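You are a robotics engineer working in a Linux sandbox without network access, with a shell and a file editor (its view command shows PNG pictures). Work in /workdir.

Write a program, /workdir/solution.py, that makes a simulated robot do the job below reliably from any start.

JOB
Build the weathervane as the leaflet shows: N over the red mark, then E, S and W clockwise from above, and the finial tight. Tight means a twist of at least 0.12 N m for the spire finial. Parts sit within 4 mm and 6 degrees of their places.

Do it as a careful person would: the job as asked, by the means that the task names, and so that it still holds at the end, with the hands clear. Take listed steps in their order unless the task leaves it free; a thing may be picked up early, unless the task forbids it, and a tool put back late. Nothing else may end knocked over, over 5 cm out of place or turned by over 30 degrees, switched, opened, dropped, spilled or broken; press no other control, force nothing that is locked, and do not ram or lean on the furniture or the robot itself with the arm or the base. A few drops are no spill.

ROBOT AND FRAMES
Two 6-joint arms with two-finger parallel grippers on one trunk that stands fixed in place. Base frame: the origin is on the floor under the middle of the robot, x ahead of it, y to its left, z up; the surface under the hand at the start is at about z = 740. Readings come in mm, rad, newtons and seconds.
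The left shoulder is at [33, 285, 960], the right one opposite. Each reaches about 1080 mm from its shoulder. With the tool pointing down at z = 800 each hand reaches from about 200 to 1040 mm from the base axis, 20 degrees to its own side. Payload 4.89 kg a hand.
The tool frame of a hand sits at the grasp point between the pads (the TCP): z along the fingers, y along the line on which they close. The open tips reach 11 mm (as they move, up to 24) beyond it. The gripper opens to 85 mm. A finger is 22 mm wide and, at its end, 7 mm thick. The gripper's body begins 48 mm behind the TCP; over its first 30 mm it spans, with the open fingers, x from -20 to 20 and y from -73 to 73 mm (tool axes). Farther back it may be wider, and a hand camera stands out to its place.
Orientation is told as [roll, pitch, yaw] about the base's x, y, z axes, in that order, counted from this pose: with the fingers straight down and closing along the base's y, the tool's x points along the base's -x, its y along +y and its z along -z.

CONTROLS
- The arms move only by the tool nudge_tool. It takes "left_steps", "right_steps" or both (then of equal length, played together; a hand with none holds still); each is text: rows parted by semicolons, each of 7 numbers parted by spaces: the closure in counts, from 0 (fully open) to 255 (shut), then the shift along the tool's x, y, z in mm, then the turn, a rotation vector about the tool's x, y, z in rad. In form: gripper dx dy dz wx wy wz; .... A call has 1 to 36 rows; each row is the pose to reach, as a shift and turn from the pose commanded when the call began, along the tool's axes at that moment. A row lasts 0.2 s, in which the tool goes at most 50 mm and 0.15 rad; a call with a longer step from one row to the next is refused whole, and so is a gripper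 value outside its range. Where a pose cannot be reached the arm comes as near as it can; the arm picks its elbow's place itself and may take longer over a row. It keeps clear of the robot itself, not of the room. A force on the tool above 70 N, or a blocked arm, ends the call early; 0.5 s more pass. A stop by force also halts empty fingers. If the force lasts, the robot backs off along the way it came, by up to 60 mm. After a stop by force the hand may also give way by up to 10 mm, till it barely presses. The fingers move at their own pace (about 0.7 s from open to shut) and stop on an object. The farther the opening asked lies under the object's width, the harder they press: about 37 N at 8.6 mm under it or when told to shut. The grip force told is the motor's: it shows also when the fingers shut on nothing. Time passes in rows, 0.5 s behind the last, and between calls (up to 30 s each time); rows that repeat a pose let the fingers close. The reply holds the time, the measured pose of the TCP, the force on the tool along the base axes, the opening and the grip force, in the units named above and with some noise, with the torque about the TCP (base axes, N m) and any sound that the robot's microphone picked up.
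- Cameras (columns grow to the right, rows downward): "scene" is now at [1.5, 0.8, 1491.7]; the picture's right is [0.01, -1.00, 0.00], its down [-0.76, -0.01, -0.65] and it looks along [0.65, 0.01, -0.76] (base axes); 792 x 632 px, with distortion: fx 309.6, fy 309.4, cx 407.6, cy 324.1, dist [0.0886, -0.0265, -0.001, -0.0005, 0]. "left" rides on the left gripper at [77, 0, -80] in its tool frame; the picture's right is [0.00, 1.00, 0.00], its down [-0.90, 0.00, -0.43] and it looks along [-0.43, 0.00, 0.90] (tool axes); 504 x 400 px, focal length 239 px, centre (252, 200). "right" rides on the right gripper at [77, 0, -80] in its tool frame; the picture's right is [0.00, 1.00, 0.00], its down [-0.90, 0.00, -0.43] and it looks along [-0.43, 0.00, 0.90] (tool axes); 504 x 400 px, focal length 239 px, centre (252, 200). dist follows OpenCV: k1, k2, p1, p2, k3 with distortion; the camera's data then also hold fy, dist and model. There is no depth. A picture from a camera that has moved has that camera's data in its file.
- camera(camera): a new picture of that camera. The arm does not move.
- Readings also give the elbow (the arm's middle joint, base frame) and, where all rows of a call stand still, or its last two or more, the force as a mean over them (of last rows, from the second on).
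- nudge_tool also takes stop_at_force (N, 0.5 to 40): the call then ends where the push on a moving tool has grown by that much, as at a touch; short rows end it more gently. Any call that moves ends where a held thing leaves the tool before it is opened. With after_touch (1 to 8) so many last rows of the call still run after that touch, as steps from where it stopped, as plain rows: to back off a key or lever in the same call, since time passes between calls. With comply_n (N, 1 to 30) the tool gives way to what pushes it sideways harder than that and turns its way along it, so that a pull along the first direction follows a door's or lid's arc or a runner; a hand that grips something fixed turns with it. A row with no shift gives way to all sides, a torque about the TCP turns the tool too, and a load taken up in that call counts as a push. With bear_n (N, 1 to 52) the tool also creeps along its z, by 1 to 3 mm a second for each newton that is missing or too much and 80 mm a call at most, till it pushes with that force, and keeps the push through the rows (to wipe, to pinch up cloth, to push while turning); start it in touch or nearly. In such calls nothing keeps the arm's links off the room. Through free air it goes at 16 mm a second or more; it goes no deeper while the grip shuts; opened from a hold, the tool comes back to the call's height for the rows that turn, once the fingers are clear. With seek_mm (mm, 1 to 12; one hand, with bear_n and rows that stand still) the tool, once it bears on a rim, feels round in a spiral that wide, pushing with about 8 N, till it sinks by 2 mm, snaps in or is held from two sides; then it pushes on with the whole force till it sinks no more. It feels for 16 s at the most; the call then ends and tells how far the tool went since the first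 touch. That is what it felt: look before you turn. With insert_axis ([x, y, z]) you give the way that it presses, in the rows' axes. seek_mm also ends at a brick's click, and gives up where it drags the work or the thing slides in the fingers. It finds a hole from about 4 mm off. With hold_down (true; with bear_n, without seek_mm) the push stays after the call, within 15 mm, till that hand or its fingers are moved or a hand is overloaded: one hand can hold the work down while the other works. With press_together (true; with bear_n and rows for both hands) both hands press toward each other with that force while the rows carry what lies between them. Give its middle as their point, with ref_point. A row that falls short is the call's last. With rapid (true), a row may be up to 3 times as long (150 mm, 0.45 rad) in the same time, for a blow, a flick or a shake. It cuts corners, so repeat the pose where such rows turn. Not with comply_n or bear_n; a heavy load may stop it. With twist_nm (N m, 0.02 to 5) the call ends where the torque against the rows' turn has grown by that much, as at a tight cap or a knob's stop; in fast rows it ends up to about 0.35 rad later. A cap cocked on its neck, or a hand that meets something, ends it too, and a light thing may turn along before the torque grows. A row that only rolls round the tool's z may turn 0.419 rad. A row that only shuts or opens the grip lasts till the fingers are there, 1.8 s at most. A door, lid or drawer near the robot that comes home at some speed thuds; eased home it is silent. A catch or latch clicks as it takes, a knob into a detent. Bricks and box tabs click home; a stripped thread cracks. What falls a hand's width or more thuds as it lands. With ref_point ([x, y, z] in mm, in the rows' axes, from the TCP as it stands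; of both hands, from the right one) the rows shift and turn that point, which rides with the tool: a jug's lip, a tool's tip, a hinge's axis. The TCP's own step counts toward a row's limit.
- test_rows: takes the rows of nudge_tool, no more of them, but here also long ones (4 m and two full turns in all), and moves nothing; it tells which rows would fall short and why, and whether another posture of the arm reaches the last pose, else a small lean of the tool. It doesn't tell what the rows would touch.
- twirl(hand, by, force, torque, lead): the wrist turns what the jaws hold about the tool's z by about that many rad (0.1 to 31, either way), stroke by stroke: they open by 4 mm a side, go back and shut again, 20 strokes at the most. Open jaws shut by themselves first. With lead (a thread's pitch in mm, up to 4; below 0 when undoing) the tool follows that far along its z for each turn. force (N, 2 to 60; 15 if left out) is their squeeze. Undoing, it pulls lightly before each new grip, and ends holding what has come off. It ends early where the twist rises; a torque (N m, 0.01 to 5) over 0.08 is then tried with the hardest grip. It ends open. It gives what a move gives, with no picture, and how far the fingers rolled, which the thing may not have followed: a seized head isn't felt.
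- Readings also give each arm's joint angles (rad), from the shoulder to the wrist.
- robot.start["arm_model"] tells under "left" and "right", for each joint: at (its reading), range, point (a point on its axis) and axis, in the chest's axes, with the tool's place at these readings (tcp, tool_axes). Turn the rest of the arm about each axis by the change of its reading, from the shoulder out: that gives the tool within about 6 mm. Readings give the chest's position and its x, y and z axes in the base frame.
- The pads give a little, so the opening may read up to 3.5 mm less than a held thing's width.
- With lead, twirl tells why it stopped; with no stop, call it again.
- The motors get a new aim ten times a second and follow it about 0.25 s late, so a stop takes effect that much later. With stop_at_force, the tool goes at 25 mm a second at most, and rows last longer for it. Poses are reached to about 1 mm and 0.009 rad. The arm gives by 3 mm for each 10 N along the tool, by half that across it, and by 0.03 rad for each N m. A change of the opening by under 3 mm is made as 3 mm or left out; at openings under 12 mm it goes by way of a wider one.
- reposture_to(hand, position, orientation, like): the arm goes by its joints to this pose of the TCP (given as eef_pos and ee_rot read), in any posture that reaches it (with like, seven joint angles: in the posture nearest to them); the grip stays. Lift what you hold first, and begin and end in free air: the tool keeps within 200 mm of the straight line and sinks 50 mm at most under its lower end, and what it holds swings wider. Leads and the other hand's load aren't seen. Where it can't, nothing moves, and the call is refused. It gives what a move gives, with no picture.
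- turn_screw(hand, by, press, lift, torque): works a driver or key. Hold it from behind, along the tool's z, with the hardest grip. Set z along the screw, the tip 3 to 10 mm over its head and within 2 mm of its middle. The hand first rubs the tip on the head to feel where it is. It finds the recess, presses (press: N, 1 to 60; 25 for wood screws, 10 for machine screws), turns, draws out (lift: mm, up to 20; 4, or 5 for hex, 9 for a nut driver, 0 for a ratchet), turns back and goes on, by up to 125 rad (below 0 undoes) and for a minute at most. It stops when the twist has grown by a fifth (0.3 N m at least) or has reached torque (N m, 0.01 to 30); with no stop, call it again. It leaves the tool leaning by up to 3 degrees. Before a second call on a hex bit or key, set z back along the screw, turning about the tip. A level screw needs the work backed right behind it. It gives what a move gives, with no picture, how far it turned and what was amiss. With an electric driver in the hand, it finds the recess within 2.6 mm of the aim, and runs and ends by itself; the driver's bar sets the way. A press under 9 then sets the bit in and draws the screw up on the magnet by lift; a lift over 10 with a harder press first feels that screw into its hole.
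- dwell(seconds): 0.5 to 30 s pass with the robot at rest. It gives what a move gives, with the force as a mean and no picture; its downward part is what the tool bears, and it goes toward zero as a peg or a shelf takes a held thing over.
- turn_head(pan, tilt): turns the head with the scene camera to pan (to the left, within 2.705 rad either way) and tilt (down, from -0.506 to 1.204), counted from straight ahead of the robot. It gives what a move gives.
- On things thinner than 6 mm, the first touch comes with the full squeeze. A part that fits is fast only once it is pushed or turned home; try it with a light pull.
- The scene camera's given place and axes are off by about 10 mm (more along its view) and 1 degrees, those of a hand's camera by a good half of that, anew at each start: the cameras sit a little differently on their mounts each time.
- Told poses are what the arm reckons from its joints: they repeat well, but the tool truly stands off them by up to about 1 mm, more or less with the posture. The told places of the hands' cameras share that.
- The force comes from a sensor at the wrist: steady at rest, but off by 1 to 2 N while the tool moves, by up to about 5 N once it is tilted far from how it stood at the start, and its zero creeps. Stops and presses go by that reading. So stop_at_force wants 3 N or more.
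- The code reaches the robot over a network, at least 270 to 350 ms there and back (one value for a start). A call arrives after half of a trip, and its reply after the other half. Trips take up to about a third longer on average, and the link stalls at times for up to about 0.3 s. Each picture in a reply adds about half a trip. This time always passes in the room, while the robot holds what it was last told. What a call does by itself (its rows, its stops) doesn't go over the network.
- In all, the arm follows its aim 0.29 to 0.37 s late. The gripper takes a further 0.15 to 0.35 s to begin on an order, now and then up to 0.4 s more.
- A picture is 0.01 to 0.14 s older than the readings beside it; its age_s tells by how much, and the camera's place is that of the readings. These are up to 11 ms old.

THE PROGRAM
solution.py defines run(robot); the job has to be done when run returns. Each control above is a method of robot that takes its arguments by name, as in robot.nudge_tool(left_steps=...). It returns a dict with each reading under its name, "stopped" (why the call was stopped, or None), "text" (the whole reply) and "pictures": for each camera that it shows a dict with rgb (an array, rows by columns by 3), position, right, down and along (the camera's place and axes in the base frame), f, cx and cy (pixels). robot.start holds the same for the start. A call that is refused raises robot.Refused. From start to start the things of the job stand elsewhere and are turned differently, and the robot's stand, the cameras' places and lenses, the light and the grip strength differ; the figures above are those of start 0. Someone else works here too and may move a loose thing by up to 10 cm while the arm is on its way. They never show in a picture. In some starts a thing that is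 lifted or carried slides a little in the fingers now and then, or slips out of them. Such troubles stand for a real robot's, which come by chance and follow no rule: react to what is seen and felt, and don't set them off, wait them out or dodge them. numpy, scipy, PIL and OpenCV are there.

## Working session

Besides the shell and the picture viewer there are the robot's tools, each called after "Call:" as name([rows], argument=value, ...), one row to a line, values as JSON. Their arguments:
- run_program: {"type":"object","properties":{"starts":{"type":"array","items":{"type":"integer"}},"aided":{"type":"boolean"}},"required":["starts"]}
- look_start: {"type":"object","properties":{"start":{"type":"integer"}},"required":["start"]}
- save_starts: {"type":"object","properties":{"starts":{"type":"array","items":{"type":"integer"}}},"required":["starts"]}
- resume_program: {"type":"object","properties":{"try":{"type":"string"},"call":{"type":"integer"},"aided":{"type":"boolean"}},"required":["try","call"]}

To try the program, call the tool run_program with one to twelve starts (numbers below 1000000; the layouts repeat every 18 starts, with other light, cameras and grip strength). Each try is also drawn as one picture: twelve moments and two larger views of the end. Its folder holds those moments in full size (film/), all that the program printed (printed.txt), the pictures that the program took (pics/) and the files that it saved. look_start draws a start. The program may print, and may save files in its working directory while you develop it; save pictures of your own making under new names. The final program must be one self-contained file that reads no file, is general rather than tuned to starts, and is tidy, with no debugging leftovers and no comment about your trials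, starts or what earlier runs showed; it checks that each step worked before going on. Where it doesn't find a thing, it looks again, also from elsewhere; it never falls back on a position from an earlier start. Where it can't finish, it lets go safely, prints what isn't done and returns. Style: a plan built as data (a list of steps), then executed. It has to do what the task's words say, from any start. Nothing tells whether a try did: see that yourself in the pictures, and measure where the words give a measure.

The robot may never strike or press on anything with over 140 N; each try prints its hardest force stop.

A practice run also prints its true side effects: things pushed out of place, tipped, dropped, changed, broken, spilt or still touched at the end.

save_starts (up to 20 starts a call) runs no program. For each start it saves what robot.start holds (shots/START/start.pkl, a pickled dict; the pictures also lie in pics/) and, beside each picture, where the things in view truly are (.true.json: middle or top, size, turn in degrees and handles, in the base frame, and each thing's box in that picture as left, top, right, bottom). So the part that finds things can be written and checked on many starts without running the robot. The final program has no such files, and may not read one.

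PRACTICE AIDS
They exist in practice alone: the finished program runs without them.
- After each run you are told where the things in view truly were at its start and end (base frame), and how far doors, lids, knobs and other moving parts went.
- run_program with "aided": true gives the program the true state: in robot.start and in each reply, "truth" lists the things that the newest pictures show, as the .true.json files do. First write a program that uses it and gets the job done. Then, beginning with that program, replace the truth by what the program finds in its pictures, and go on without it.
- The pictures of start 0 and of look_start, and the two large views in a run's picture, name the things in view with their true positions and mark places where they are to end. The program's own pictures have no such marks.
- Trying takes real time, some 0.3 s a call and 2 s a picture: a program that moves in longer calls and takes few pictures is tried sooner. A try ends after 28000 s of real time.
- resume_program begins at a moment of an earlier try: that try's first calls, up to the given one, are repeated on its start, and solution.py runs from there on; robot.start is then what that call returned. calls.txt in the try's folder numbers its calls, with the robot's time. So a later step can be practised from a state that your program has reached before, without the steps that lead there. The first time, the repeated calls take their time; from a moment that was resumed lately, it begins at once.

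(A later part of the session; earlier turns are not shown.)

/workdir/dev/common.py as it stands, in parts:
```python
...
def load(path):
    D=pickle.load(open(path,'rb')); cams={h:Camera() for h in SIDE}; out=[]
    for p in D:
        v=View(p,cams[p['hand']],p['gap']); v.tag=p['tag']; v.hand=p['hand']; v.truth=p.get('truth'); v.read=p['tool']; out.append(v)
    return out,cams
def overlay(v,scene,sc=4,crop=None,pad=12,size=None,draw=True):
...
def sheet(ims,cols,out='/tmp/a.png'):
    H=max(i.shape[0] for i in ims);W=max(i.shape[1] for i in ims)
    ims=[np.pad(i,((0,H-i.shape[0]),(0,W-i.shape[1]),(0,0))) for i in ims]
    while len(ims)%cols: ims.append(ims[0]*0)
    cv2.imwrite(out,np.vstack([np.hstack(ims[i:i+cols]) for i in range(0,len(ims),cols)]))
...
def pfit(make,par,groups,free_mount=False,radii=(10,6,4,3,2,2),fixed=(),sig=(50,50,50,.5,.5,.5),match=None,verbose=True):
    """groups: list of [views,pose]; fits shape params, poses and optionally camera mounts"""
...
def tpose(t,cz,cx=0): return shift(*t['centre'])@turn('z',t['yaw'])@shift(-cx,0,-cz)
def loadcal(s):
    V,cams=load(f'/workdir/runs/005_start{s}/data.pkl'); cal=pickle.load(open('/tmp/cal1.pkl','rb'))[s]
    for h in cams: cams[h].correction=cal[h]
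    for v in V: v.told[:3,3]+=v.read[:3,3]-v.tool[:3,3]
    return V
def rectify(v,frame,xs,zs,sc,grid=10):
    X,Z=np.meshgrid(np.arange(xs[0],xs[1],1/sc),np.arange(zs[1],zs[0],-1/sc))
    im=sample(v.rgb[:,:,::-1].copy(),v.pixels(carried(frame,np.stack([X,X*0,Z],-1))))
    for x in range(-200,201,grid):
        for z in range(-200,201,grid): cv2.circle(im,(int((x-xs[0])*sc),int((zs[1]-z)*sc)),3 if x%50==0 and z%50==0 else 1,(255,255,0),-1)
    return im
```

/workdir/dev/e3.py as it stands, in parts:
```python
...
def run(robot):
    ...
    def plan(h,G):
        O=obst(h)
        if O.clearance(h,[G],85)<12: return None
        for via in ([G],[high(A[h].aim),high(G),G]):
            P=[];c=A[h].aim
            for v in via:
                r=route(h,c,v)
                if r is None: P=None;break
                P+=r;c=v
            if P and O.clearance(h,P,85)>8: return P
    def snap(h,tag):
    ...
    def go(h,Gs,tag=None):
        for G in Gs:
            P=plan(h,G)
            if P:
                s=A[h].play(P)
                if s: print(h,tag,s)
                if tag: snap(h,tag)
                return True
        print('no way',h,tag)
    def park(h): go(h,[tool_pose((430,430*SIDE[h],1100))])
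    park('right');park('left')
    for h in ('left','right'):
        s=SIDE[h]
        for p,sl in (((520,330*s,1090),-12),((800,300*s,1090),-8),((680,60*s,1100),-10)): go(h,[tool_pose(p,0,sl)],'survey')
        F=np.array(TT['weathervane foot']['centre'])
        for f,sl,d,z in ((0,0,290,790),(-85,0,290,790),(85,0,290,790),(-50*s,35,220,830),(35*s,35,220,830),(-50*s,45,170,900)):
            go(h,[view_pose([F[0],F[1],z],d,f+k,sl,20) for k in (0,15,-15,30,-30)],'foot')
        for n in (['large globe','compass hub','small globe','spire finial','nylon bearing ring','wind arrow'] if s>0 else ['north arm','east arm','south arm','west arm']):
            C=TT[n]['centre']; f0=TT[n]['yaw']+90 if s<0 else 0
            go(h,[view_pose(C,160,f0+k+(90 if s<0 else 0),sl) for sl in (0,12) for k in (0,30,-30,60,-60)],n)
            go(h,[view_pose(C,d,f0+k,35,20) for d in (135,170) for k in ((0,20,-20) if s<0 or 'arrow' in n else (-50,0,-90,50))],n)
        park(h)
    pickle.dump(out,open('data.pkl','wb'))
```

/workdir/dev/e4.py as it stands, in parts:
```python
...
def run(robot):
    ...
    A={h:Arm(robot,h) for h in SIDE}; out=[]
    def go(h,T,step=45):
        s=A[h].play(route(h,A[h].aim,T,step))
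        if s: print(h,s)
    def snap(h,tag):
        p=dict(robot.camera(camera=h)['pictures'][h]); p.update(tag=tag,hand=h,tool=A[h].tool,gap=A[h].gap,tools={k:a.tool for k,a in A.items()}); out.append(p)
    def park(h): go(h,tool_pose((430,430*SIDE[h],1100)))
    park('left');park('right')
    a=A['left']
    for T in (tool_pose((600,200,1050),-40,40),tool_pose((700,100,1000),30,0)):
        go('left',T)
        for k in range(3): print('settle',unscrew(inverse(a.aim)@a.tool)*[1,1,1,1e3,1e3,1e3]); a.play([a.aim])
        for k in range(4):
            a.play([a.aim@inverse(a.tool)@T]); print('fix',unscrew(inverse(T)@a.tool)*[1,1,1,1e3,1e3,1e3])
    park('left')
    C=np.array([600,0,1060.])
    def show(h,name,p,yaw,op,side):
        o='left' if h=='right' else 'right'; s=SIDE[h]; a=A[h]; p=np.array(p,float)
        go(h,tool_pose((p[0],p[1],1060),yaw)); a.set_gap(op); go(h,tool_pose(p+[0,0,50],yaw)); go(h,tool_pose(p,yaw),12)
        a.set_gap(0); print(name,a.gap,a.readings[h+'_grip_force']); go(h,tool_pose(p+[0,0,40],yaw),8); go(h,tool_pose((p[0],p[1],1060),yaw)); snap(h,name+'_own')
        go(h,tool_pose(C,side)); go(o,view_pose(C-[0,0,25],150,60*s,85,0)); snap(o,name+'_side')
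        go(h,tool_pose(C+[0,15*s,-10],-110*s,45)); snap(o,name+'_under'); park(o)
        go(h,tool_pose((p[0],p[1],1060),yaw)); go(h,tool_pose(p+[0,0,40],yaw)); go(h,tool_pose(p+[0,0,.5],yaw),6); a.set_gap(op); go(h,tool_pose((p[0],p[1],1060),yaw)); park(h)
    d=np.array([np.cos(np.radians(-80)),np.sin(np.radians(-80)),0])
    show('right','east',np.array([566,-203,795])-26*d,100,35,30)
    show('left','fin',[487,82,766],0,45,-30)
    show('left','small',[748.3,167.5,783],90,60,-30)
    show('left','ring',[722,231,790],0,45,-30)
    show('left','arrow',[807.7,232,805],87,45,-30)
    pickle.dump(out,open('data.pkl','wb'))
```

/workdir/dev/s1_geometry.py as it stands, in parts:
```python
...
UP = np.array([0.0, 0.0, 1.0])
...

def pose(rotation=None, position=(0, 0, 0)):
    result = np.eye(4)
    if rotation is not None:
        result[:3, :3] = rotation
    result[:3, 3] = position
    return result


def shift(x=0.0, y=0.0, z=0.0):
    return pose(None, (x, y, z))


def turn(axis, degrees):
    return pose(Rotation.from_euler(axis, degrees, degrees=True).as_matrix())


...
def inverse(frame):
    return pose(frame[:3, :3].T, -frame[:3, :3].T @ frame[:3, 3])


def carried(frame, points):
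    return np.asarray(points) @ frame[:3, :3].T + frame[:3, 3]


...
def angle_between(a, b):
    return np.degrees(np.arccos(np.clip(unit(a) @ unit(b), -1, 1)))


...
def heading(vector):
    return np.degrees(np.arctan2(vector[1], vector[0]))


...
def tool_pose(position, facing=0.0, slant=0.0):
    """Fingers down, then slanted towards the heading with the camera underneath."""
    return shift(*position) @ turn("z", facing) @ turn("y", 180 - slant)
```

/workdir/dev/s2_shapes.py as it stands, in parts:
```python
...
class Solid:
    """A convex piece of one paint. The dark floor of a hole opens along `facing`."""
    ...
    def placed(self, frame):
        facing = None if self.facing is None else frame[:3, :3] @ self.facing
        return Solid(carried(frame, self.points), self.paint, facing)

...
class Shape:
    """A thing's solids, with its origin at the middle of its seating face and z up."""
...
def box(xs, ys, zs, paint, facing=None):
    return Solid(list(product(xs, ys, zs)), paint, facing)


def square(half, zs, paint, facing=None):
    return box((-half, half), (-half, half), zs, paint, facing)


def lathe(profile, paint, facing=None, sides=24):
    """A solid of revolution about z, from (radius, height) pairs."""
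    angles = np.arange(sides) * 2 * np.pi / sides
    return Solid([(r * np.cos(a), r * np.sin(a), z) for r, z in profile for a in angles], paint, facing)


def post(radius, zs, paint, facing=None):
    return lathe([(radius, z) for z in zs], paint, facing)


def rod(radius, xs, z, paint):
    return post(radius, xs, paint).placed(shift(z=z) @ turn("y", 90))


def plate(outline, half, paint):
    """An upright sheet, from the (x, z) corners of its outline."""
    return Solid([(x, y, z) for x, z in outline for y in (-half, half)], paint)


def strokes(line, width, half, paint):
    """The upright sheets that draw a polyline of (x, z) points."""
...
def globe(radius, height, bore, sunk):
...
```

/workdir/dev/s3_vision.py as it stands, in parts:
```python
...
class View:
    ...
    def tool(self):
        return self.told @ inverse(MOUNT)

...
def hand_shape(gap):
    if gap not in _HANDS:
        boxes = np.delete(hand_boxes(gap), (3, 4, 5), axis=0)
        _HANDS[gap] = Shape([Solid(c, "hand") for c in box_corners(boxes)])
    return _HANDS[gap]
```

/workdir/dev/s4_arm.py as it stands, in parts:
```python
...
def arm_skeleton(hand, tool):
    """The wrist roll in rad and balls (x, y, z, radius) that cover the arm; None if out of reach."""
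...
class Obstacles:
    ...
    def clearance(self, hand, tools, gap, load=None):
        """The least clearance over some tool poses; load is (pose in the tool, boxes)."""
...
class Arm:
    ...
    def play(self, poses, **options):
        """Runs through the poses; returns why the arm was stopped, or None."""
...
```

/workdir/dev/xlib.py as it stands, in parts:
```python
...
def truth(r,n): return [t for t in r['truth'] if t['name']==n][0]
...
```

Call:
run_program(starts=[6], aided=true)

```text
start 6: the program ran to its end; ended at 262 s after 121 calls; force stops 3, the hardest at 86 N; side effects: none; picture: runs/006_start6/film.png
truly, at the start (base frame, mm): weathervane foot middle [829.0, -1.0, 850.0], turned -110.0 degrees; large globe middle [890.0, 277.0, 767.0], turned -123.0 degrees; compass hub middle [577.0, 34.0, 753.0], turned -128.0 degrees; small globe middle [749.0, 167.0, 776.0], turned -175.0 degrees; nylon bearing ring middle [722.0, 231.0, 774.0], turned -93.0 degrees; wind arrow middle [808.0, 237.0, 793.0], turned -93.0 degrees; north arm middle [735.0, -301.0, 789.0], turned -80.0 degrees; east arm middle [566.0, -203.0, 789.0], turned -80.0 degrees; south arm middle [587.0, -326.0, 789.0], turned -80.0 degrees; west arm middle [714.0, -179.0, 789.0], turned -80.0 degrees; spire finial middle [487.0, 82.0, 762.0], turned 12.0 degrees; letter board middle [650.0, -247.0, 758.0], turned -80.0 degrees; globe board middle [712.0, 224.0, 766.0], turned -93.0 degrees; weathervane leaflet middle [947.0, -422.0, 873.0], turned -90.0 degrees
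truly, at the end (base frame, mm): weathervane foot middle [829.0, -1.0, 850.0], turned -110.0 degrees; large globe middle [890.0, 277.0, 767.0], turned -123.0 degrees; compass hub middle [577.0, 35.0, 753.0], turned -129.0 degrees; small globe middle [748.0, 166.0, 776.0], turned -174.0 degrees; nylon bearing ring middle [721.0, 230.0, 774.0], turned -95.0 degrees; wind arrow middle [805.0, 236.0, 793.0], turned -72.0 degrees; north arm middle [555.0, -112.0, 813.0], turned -87.0 degrees; east arm middle [401.0, 6.0, 793.0], turned -87.0 degrees; south arm middle [406.0, -119.0, 793.0], turned -87.0 degrees; west arm middle [549.0, 11.0, 813.0], turned -87.0 degrees; spire finial middle [487.0, 81.0, 762.0], turned 14.0 degrees
settle [-0.26 -0.58 -0.17 -2.08  0.13 -0.1 ]
settle [-0.16 -0.15  0.01 -0.08 -3.87 -0.1 ]
settle [-0.16 -0.15  0.01 -0.08 -3.87 -0.1 ]
fix [-0.16 -0.15  0.01 -0.08 -3.87 -0.1 ]
fix [ 0.38  0.65  0.21 -2.08  9.13 -0.09]
fix [-0.13 -0.06 -0.28 -1.37 -3.87 -1.63]
fix [-0.08 -0.13 -0.33 -0.08 -3.87 -0.1 ]
settle [ 0.08 -0.53 -0.3  -2.    0.   -3.4 ]
settle [ 0.01 -0.22  0.1  -2.    2.   -1.4 ]
settle [-0.07 -0.27  0.1  -2.    2.   -1.4 ]
fix [-0.07 -0.27  0.1  -2.    2.   -1.4 ]
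fix [ 0.19 -0.12  0.2   2.   -7.   -1.39]
fix [-0.52  0.51 -0.5  -1.   -0.    6.6 ]
fix [-0.09 -0.05 -0.5   5.    5.   -1.41]
east 15.5 31.8
right stopped in row 5 (right hand): the held thing left the tool; the commanded pose is now the measured one
left stopped in row 5 (left hand): the force on the tool passed its limit at 70 N (the readings are from after the stop); the commanded pose is now the measured one
fin 38.8 18.2
left stopped in row 3 (left hand): the held thing left the tool; the commanded pose is now the measured one
left stopped in row 7 (left hand): the force on the tool passed its limit at 81 N (the readings are from after the stop); the commanded pose is now the measured one
small 38.4 31.1
ring 22.0 31.9
left stopped in row 8 (left hand): the force on the tool passed its limit at 86 N (the readings are from after the stop) (hand on the other arm); the commanded pose is now the measured one
right the arm fell short
arrow 17.1 32.4
```

```bash
cd /workdir/dev; cat > /tmp/t.py <<'E'
exec(open('/workdir/dev/common.py').read())
V,_=load('/workdir/runs/006_start6/data.pkl')
ims=[]
for v in V:
    if v.tag in('east_own','fin_own') or (not v.tag.endswith('own') and v.tag[:3] not in ('eas','fin')):
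        im=overlay(v,[],crop=(0,0,504,400) if 'own' in v.tag else (182,30,322,170),size=400); cv2.putText(im,v.tag,(3,14),0,.5,(255,0,255)); ims.append(im)
sheet(ims,4)
E
python3 /tmp/t.py
```

```text
(no output)
```

View /tmp/a.png

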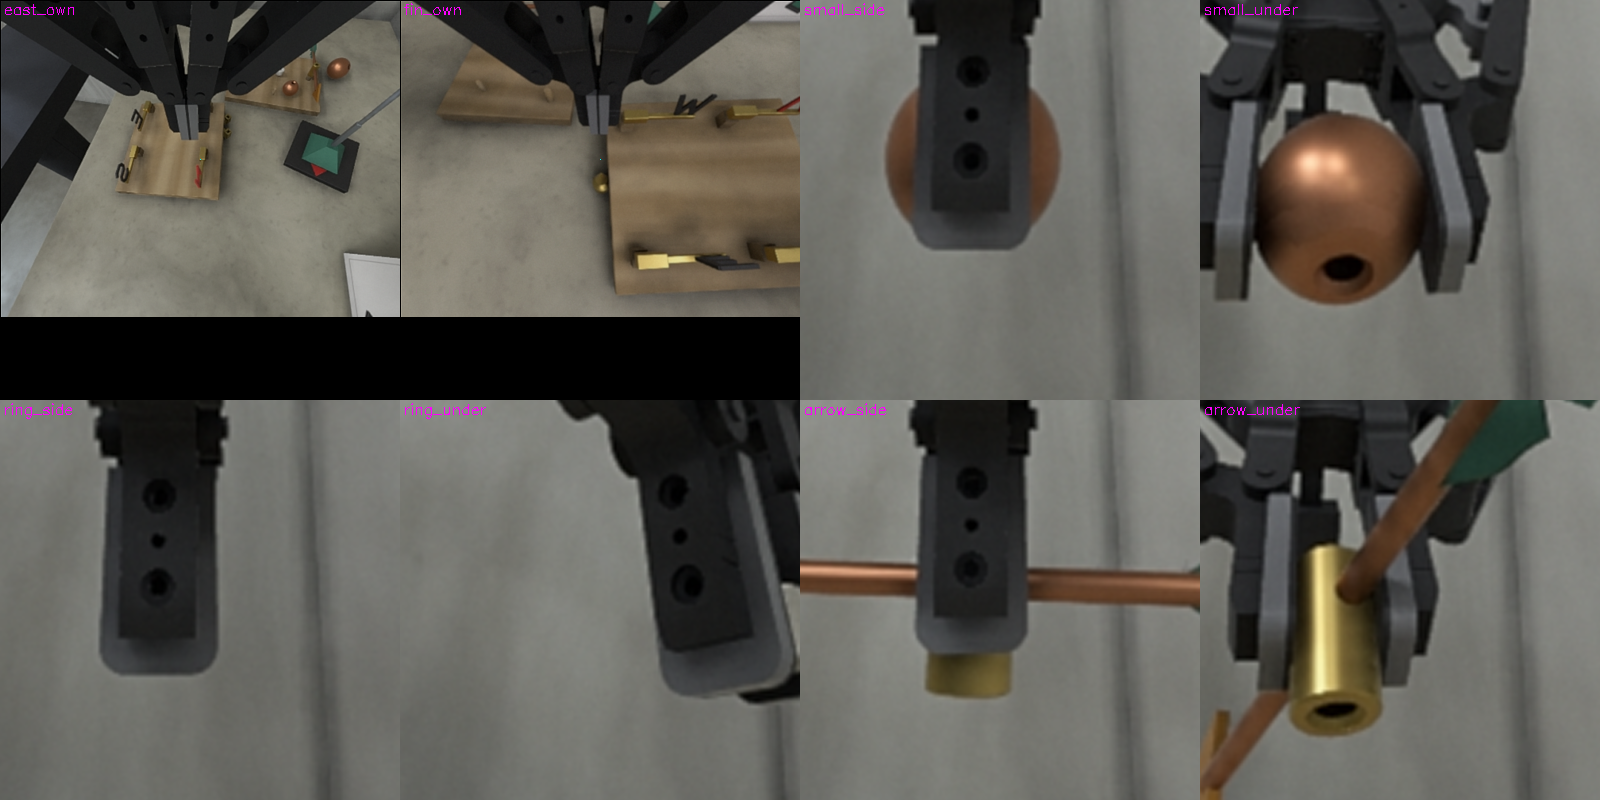

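```bash
cd /workdir/dev && python3 - <<'E'
s=open('e4.py').read()
a=s.index("    a=A['left']\n"); b=s.index("    C=np.array")
s=s[:a]+s[b:]
s=s.replace("snap(o,name+'_under'); park(o)","snap(o,name+'_under'); go(o,A[o].aim@shift(z=-80)); park(o)")
s=s.replace("[566,-203,795])-26*d,100,35,30","[566,-203,802])-27*d,100,35,30")
s=s[:s.index("    show('left','small'")]+"    pickle.dump(out,open('data.pkl','wb'))\n"
s=s.replace("go(h,tool_pose(C+[0,15*s,-10],-110*s,45))","go(h,tool_pose(C+[0,15*s,0],-110*s,60))")
s=s.replace("[487,82,766],0,45,-30","[487,82,768],0,45,60")
open('e4.py','w').write(s)
E
cat s1_geometry.py s4_arm.py e4.py > ../solution.py
```

```text
(no output)
```

Call:
run_program(starts=[6], aided=true)

```text
start 6: the program ran to its end; ended at 100 s after 45 calls; force stops 0; side effects: none; picture: runs/007_start6/film.png
truly, at the start (base frame, mm): weathervane foot middle [829.0, -1.0, 850.0], turned -110.0 degrees; large globe middle [890.0, 277.0, 767.0], turned -123.0 degrees; compass hub middle [577.0, 34.0, 753.0], turned -128.0 degrees; small globe middle [749.0, 167.0, 776.0], turned -175.0 degrees; nylon bearing ring middle [722.0, 231.0, 774.0], turned -93.0 degrees; wind arrow middle [808.0, 237.0, 793.0], turned -93.0 degrees; north arm middle [735.0, -301.0, 789.0], turned -80.0 degrees; east arm middle [566.0, -203.0, 789.0], turned -80.0 degrees; south arm middle [587.0, -326.0, 789.0], turned -80.0 degrees; west arm middle [714.0, -179.0, 789.0], turned -80.0 degrees; spire finial middle [487.0, 82.0, 762.0], turned 12.0 degrees; letter board middle [650.0, -247.0, 758.0], turned -80.0 degrees; globe board middle [712.0, 224.0, 766.0], turned -93.0 degrees; weathervane leaflet middle [947.0, -422.0, 873.0],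 turned -90.0 degrees
truly, at the end (base frame, mm): weathervane foot middle [829.0, -1.0, 850.0], turned -110.0 degrees; large globe middle [890.0, 277.0, 767.0], turned -123.0 degrees; compass hub middle [577.0, 34.0, 753.0], turned -128.0 degrees; small globe middle [749.0, 167.0, 776.0], turned -175.0 degrees; nylon bearing ring middle [722.0, 231.0, 774.0], turned -93.0 degrees; wind arrow middle [808.0, 237.0, 793.0], turned -93.0 degrees; north arm middle [735.0, -301.0, 789.0], turned -80.0 degrees; east arm middle [566.0, -203.0, 789.0], turned -80.0 degrees; south arm middle [587.0, -326.0, 789.0], turned -80.0 degrees; west arm middle [714.0, -179.0, 789.0], turned -80.0 degrees; spire finial middle [487.0, 81.0, 762.0], turned 12.0 degrees
east 12.1 31.3
fin 22.9 31.6
```

```bash
cd /workdir/dev; cat > /tmp/t.py <<'E'
exec(open('/workdir/dev/common.py').read())
V,_=load('/workdir/runs/007_start6/data.pkl')
ims=[]
for v in V:
        im=overlay(v,[],crop=(152,130,352,330) if 'own' in v.tag else (162,20,342,200),size=520); cv2.putText(im,v.tag,(3,14),0,.5,(255,0,255)); ims.append(im)
sheet(ims,3)
E
python3 /tmp/t.py
```

```text
(no output)
```

View /tmp/a.png

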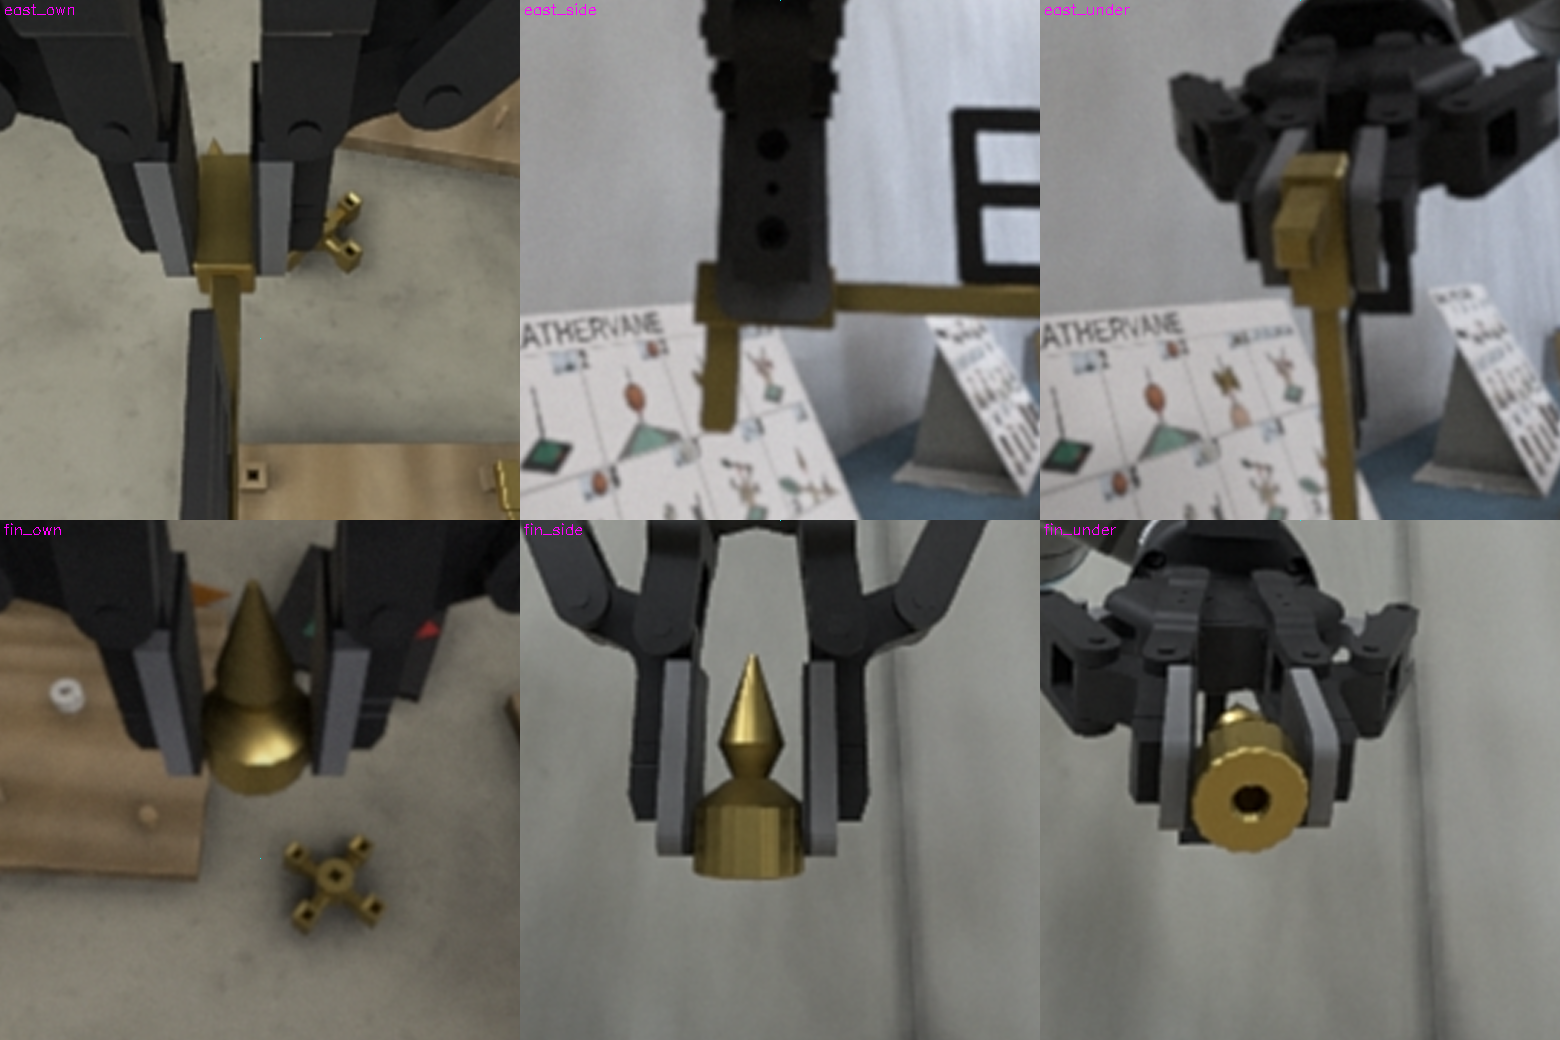

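```bash
cd /workdir/dev; cat > /tmp/t.py <<'E'
exec(open('/workdir/dev/common.py').read())
V={s:loadcal(s) for s in (0,6)}
def grp(s,n,cz,cx=0): return [[v for v in V[s] if v.tag==n],tpose(V[s][0].truth[n],cz,cx)]
ims=[]
def do(make,par,G,show=(0,),size=400,**k):
    p=pfit(make,par,G,radii=(6,4,4,3,3,2,2,2),**k)
    for g in G: print('   ',g[1][:3,3],'%.1f'%heading(g[1][:3,0]),'tilt %.1f'%angle_between(g[1][:3,2],UP))
    for i in show: ims.extend(overlay(v,[(make(p),G[i][1])]+list(G[i][2] if len(G[i])>2 else []),size=size,pad=5) for v in G[i][0][-1:])
    return p
def arm(L):
  def mk(p):
    x0,x1,z0,z1=p['x0'],p['x1'],p['z0'],p['z1']; m=(z0+z1)/2; c=(x0+x1)/2
    lines={'N':[[(x0,z0),(x0,z1),(x1,z0),(x1,z1)]],
     'E':[[(x0,z0),(x0,z1)],[(x0,z1-2.5),(x1+2.5,z1-2.5)],[(x0,m),(x1-p.get('e',3),m)],[(x0,z0+2.5),(x1+2.5,z0+2.5)]],
     'S':[[(x1+1,z1-p.get('a',8)),(x1-p.get('c',5),z1-2.5),(x0+p.get('c',5),z1-2.5),(x0,z1-p.get('d',8)),(x0,m+p.get('f',5)),(x0+p.get('c',5),m),(x1-p.get('c',5),m),(x1,m-p.get('f',5)),(x1,z0+p.get('d',8)),(x1-p.get('c',5),z0+2.5),(x0+p.get('c',5),z0+2.5),(x0-1,z0+p.get('a',8))]],
     'W':[[(x0,z1),(c-p.get('g',8),z0),(c,z1-p.get('k',8)),(c+p.get('g',8),z0),(x1,z1)]]}[L]
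    return Shape([square(p['pw'],(-p['pl'],0),'brass'),box((-5,p['b1']),(-6,6),(0,12),'brass'),box((p['b1'],p['re']),(-p['rw'],p['rw']),(p['r0'],p['r1']),'brass')]+[s for l in lines for s in strokes(l,p['w'],p['t'],'red' if L=='N' else 'dark')])
  return mk
par=dict(x0=53,x1=78.5,z0=8.5,z1=46,w=5,t=1.5,pw=3.2,pl=20,b1=23,re=80,rw=3,r0=3.5,r1=8.5)
sock=Shape([square(8,(-18,-0.3),'wood')])
def lg(s,n,cx):
    g=grp(s,n,13,cx); return g+[[(sock,g[1].copy())]]
X,_=load('/workdir/runs/007_start6/data.pkl'); cal=pickle.load(open('/tmp/cal1.pkl','rb'))[6]
for v in X: v.camera.correction=cal[v.hand]; v.told[:3,3]+=v.read[:3,3]-v.tool[:3,3]
T=X[1]; hold=pickle.load(open('/workdir/runs/007_start6/data.pkl','rb'))[1]['tools']['right']
G=[[[T],hold@turn('x',180)@shift(-12,0,-25.5),[(hand_shape(12),hold)]],lg(6,'east arm',39),lg(0,'east arm',39)]
sig=(5,5,3,.03,.05,.1)
p=do(arm('E'),dict(par,e=3),G,show=(0,1),sig=sig); p.pop('e')
fx=('pw','pl')
do(arm('N'),p,[lg(6,'north arm',39),lg(0,'north arm',39)],sig=sig,fixed=fx)
do(arm('S'),dict(p,a=8,c=5,d=8,f=5),[lg(6,'south arm',39),lg(0,'south arm',39)],sig=sig,fixed=fx)
do(arm('W'),dict(p,x0=51,x1=82,g=8,k=8),[lg(6,'west arm',41),lg(0,'west arm',41)],sig=sig,fixed=fx)
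def arrow(p):
    z=p['z']
    return Shape([post(8.5,(0,p['h']),'brass'),rod(p['r'],(-p['r0'],-8),z,'copper'),rod(p['r'],(8,p['r1']),z,'copper'),plate([(p['h0'],z-p['hh']),(p['h0'],z+p['hh']),(p['h1'],z)],p['ht'],'orange'),
      plate([(-p['f0'],z)]+[(-x,z+s*y) for x,y in ((p['f1'],p['g1']),(p['f2'],p['g2']),(p['f3'],p['g3'])) for s in (-1,1)]+[(-p['f4'],z)],p['ft'],'green')])
def ag(s):
    g=grp(s,'wind arrow',25,-4); g[1]=g[1]@turn('y',-1.5); return g
do(arrow,dict(h=36,z=25,r=3.5,r0=72,r1=88,h0=81,h1=127,hh=17,ht=1.5,f0=47,f1=68,g1=14,f2=88,g2=19.5,f3=112,g3=15,f4=134,ft=1),[ag(6),ag(0)],sig=sig,size=400)
sheet(ims,3)
ims=[]
for s,n in ((6,'globe board'),(6,'letter board')):
  t=V[s][0].truth[n]; F=shift(t['centre'][0],t['centre'][1],758)@turn('z',t['yaw'])
  v=[v for v in V[s] if v.tag=='survey'][0 if 'globe' in n else 3]
  ims.append(rectify(v,F@turn('x',-90),(-130,130),(-135,135),2.4))
  for k,t in V[s][0].truth.items():
    q=carried(inverse(F),t['centre'])
    if abs(q[:2]).max()<130: print(n,k,q)
sheet(ims,2,'/tmp/b.png')
E
python3 /tmp/t.py
```

```text
n 1222 mad 0.35 inl 0.90 {'x0': 53.01, 'x1': 78.31, 'z0': 8.65, 'z1': 45.97, 'w': 4.76, 't': 1.9, 'pw': 3.24, 'pl': 19.64, 'b1': 23.65, 're': 81.05, 'rw': 2.31, 'r0': 2.82, 'r1': 8.62, 'e': 2.81}
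    [ 615.27   -2.39 1033.33] -153.4 tilt 1.4
    [ 558.97 -163.09  776.68] -79.7 tilt 2.7
    [ 476.98 -239.27  776.24] -107.2 tilt 2.0
n 866 mad 0.32 inl 0.87 {'x0': 51.01, 'x1': 77.16, 'z0': 9.33, 'z1': 44.62, 'w': 5.07, 't': 1.54, 'pw': 3.24, 'pl': 19.64, 'b1': 22.62, 're': 79.32, 'rw': 1.82, 'r0': 2.89, 'r1': 9.65}
    [ 727.89 -263.47  775.81] -80.6 tilt 1.7
    [ 580.66 -406.54  776.09] -107.8 tilt 1.5
n 604 mad 0.42 inl 0.87 {'x0': 51.06, 'x1': 77.74, 'z0': 8.27, 'z1': 45.36, 'w': 4.37, 't': 2.6, 'pw': 3.24, 'pl': 19.64, 'b1': 22.69, 're': 79.54, 'rw': 2.45, 'r0': 2.89, 'r1': 8.82, 'a': 7.27, 'c': 5.2, 'd': 8.05, 'f': 4.88}
    [ 580.18 -288.27  776.04] -79.9 tilt 2.1
    [ 439.59 -357.62  770.77] -107.6 tilt 2.7
n 911 mad 0.30 inl 0.92 {'x0': 48.32, 'x1': 80.25, 'z0': 9.4, 'z1': 45.1, 'w': 5.11, 't': 1.48, 'pw': 3.24, 'pl': 19.64, 'b1': 22.77, 're': 79.44, 'rw': 2.11, 'r0': 2.81, 'r1': 9.28, 'g': 8.26, 'k': 7.97}
    [ 707.5  -139.78  776.07] -79.9 tilt 2.0
    [ 619.56 -287.54  776.16] -107.7 tilt 1.9
n 2031 mad 0.76 inl 0.72 {'h': 32.87, 'z': 22.5, 'r': 2.85, 'r0': 70.94, 'r1': 87.26, 'h0': 80.86, 'h1': 125.82, 'hh': 16.46, 'ht': 2.35, 'f0': 45.78, 'f1': 66.59, 'g1': 14.15, 'f2': 87.55, 'g2': 19.69, 'f3': 111.54, 'g3': 16.14, 'f4': 135.34, 'ft': 0.57}
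    [806.94 231.17 771.62] -93.1 tilt 1.8
    [662.65 239.36 771.54] -94.8 tilt 1.5
globe board small globe [54.99 39.93 18.  ]
globe board nylon bearing ring [-7.51  9.62 16.  ]
globe board wind arrow [-18.01  95.19  35.  ]
globe board globe board [ 0. -0.  8.]
letter board north arm [67.94 74.33 31.  ]
letter board east arm [-57.92 -75.08  31.  ]
letter board south arm [ 66.86 -75.76  31.  ]
letter board west arm [-55.85  74.84  31.  ]
letter board letter board [0. 0. 0.]
```

View /tmp/a.png

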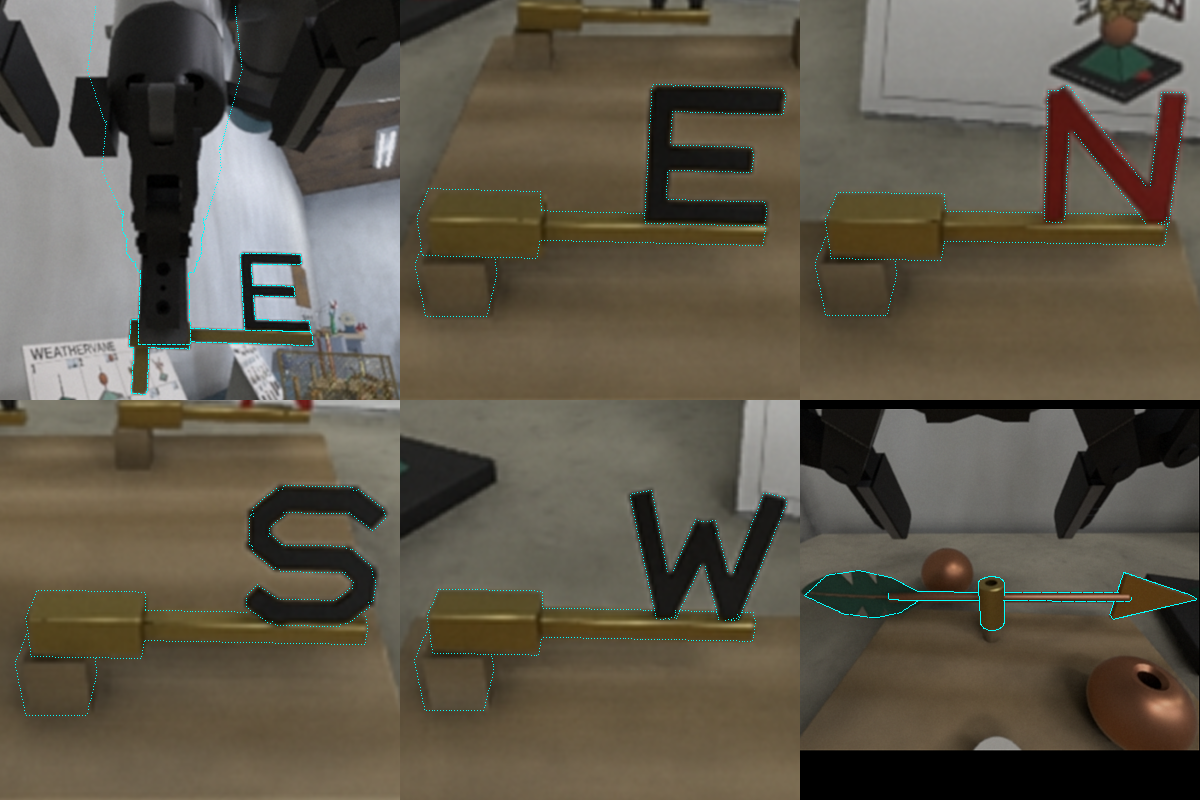

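View /tmp/b.png

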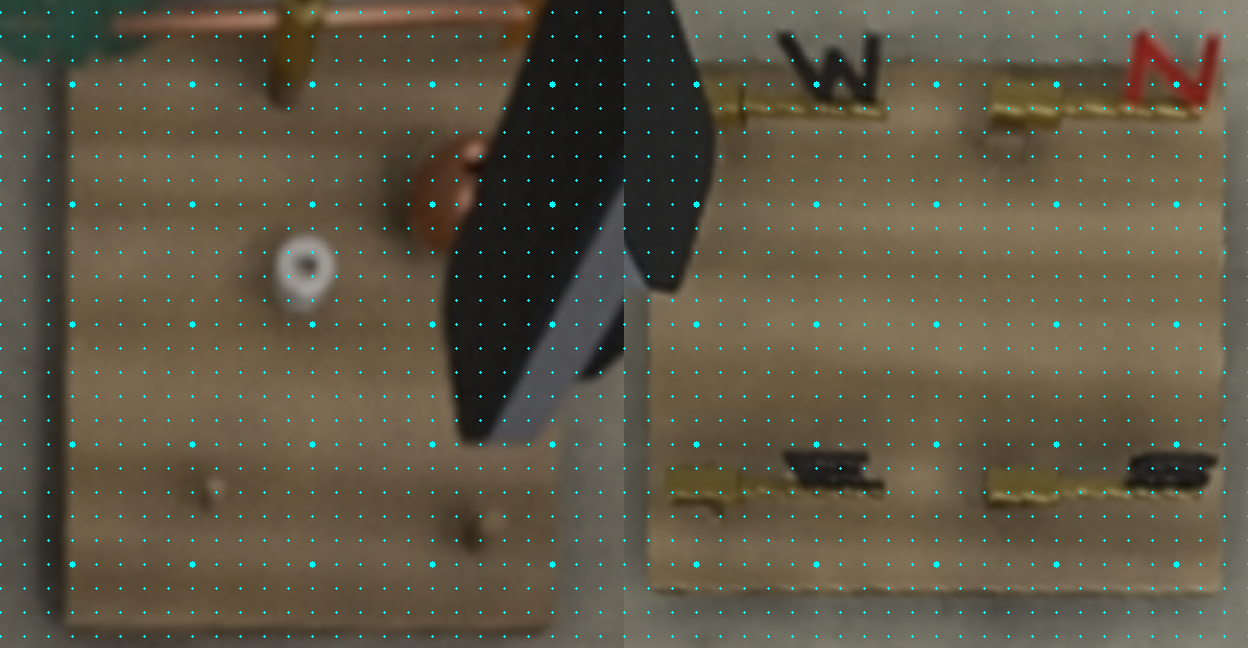

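```bash
cd /workdir/dev; cat >> s2_shapes.py <<'E'
def foot_shape():
    def frustum(levels, paint):
        return Solid([(x * half, y * half, z) for half, z in levels for x in (-1, 1) for y in (-1, 1)], paint)
    mark = [(x, y, z) for x, y in ((42.5, 18.2), (42.5, -18.2), (68, 0)) for z in (14, 14.5)]
    return Shape([frustum(((68.5, 0), (70, 1.5), (70, 12.4), (68.4, 14)), "dark"),
                  frustum(((40.4, 14), (12.1, 50)), "green"), Solid(mark, "red"),
                  square(4.5, (50, 126), "steel"), post(4, (126, 210.4), "steel"),
                  lathe([(2.8, 210.4), (2.8, 218.5), (1.8, MAST_TOP)], "steel")])


def hub_shape():
    spoke = [box((11, 26), (-3.5, 3.5), (0, 13), "brass"),
             square(6.5, (0, SOCKET_TOP), "brass").placed(shift(SOCKET_OUT)),
             square(3.4, (SOCKET_TOP - 2.1, SOCKET_TOP - 2), "dark", UP).placed(shift(SOCKET_OUT))]
    return Shape([post(12, (0, 26), "brass")]
                 + [s.placed(turn("z", a)) for a in (0, 90, 180, 270) for s in spoke])


def letter_shape(lines, paint):
    """A letter arm, with its origin at the root of the peg and x towards the letter."""
    return Shape([box((-5, 23), (-6, 6), (0, 12), "brass"), square(3, (-20, 0), "brass"),
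                  box((23, 79.5), (-2.4, 2.4), (3, 9), "brass")]
                 + [s for line in lines for s in strokes(line, 5, 1.5, paint)])


def arrow_shape():
    feather = [(-x, 22.3 + side * z) for x, z in ((46, 0), (67, 14), (88, 19.5), (111.5, 16), (135, 0))
               for side in (-1, 1)]
    return Shape([post(8.5, (0, 33.3), "brass"), post(4.3, (33.2, 33.3), "dark", UP),
                  rod(3, (-71, -8), 22.3, "copper"), rod(3, (8, 87), 22.3, "copper"),
                  plate([(81, 5.8), (81, 38.8), (126, 22.3)], 2, "orange"), plate(feather, 0.7, "green")])


def board_shape(half_x, half_y, pegs):
    return Shape([box((-half_x, half_x), (-half_y, half_y), (0, 18), "wood")]
                 + [peg.placed(shift(x, y, 18)) for x, y, peg in pegs], 4.0)


MAST_TOP = 219.5
SOCKET_OUT = 32.0
SOCKET_TOP = 20.0
LETTER_SOCKETS = [(x, y) for x in (-96, 29) for y in (-75, 75)]
RING_PEG, ARROW_PEG = (-7.5, 10), (-12.5, 95)

SHAPES = {
    "foot": foot_shape(),
    "large globe": globe(28, 52, 6.7, 2.2),
    "hub": hub_shape(),
    "N": letter_shape([[(51, 9), (51, 45), (77, 9), (77, 45)]], "red"),
    "E": letter_shape([[(51, 9), (51, 45)], [(51, 42.5), (79.5, 42.5)], [(51, 27), (74, 27)],
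                       [(51, 11.5), (79.5, 11.5)]], "dark"),
    "S": letter_shape([[(78, 37.7), (72, 42.5), (56, 42.5), (51, 37), (51, 32), (56, 27), (72, 27),
                        (77, 22), (77, 17), (72, 11.5), (56, 11.5), (50, 16.3)]], "dark"),
    "W": letter_shape([[(48, 45), (55.8, 9), (64, 37), (72.2, 9), (80, 45)]], "dark"),
    "small globe": globe(19.8, 36, 4.4, 2.4),
    "ring": Shape([post(11, (0, 12), "white")]),
    "arrow": arrow_shape(),
    "finial": Shape([lathe([(11.4, 0), (11.4, 12.5), (4, 18)], "brass"),
                     lathe([(3.5, 18), (7.2, 24.5), (0.7, 44)], "brass")]),
    "globe board": board_shape(102.5, 125, [(-43, -77, post(4, (0, 22), "wood")),
                                            (65, -85, post(6, (0, 22), "wood")),
                                            (57, -3, post(4, (0, 22), "wood")),
                                            (*RING_PEG, post(5, (0, 10), "wood")),
                                            (*ARROW_PEG, post(6, (0, 14), "wood"))]),
    "letter board": board_shape(120, 110, [(x, y, square(7.8, (0, 17.8), "wood")) for x, y in LETTER_SOCKETS]),
    "leaflet": Shape([Solid([(x, y + dy, z) for x in (-210, 210) for y, z in ((-96, 0), (38, 265))
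                             for dy in (0, 3)], "white"),
                      Solid([(x, y, z) for x in (-170, 170) for y, z in ((-88, 0), (96, 0), (22, 215))],
                            "steel")], 8.0),
}
LETTERS = ("N", "E", "S", "W")
GLOBES = ("large globe", "small globe")


E
python3 - <<'E'
exec(open('/workdir/dev/common.py').read())
p=pickle.load(open('/workdir/runs/003_start5/gb0.pkl','rb')); F=shift(595,300,740)@turn('z',-88)
def at(x,y,z):
    u,v=454-x/2,320-y/2; d=p['along']+p['right']*(u-252)/p['f']+p['down']*(v-200)/p['f']; c=p['position']+[5,-5,0]
    return carried(inverse(F),c+d*(z-c[2])/d[2])
print(at(382,233,780),at(523,248,776),at(517,261,758),at(311,407,776),at(552,432,776),at(177,529,758),at(627,513,758))
s=open('e3.py').read()
s=s.replace("if P and O.clearance(h,P,85)>8: return P","if P and O.clearance(h,P,85)>8 and max((k[:,1]+k[:,3]).max() for k in (arm_skeleton(h,q)[1] for q in P))<565: return P")
s=s.replace("else (-50,0,-90,50))],n)","else (-50,0,50,90))],n)")
s=s.replace("    park('right');park('left')\n","    park('right');park('left')\n    robot.turn_head(pan=0,tilt=0.85); pickle.dump(dict(robot.camera(camera='scene')['pictures']['scene']),open('scene.pkl','wb'))\n")
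s=s.replace("s=A[h].play(P)","s=A[h].play(P+P[-1:])")
open('e3.py','w').write(s)
E
cat s1_geometry.py s4_arm.py e3.py > ../solution.py
```

```text
[-7.5   9.92 40.  ] [66.46  0.54 36.  ] [67.16  0.71 18.  ] [-41.19 -75.36  36.  ] [ 66.68 -89.61  36.  ] [-101.47 -122.91   18.  ] [  99.95 -123.53   18.  ]
```

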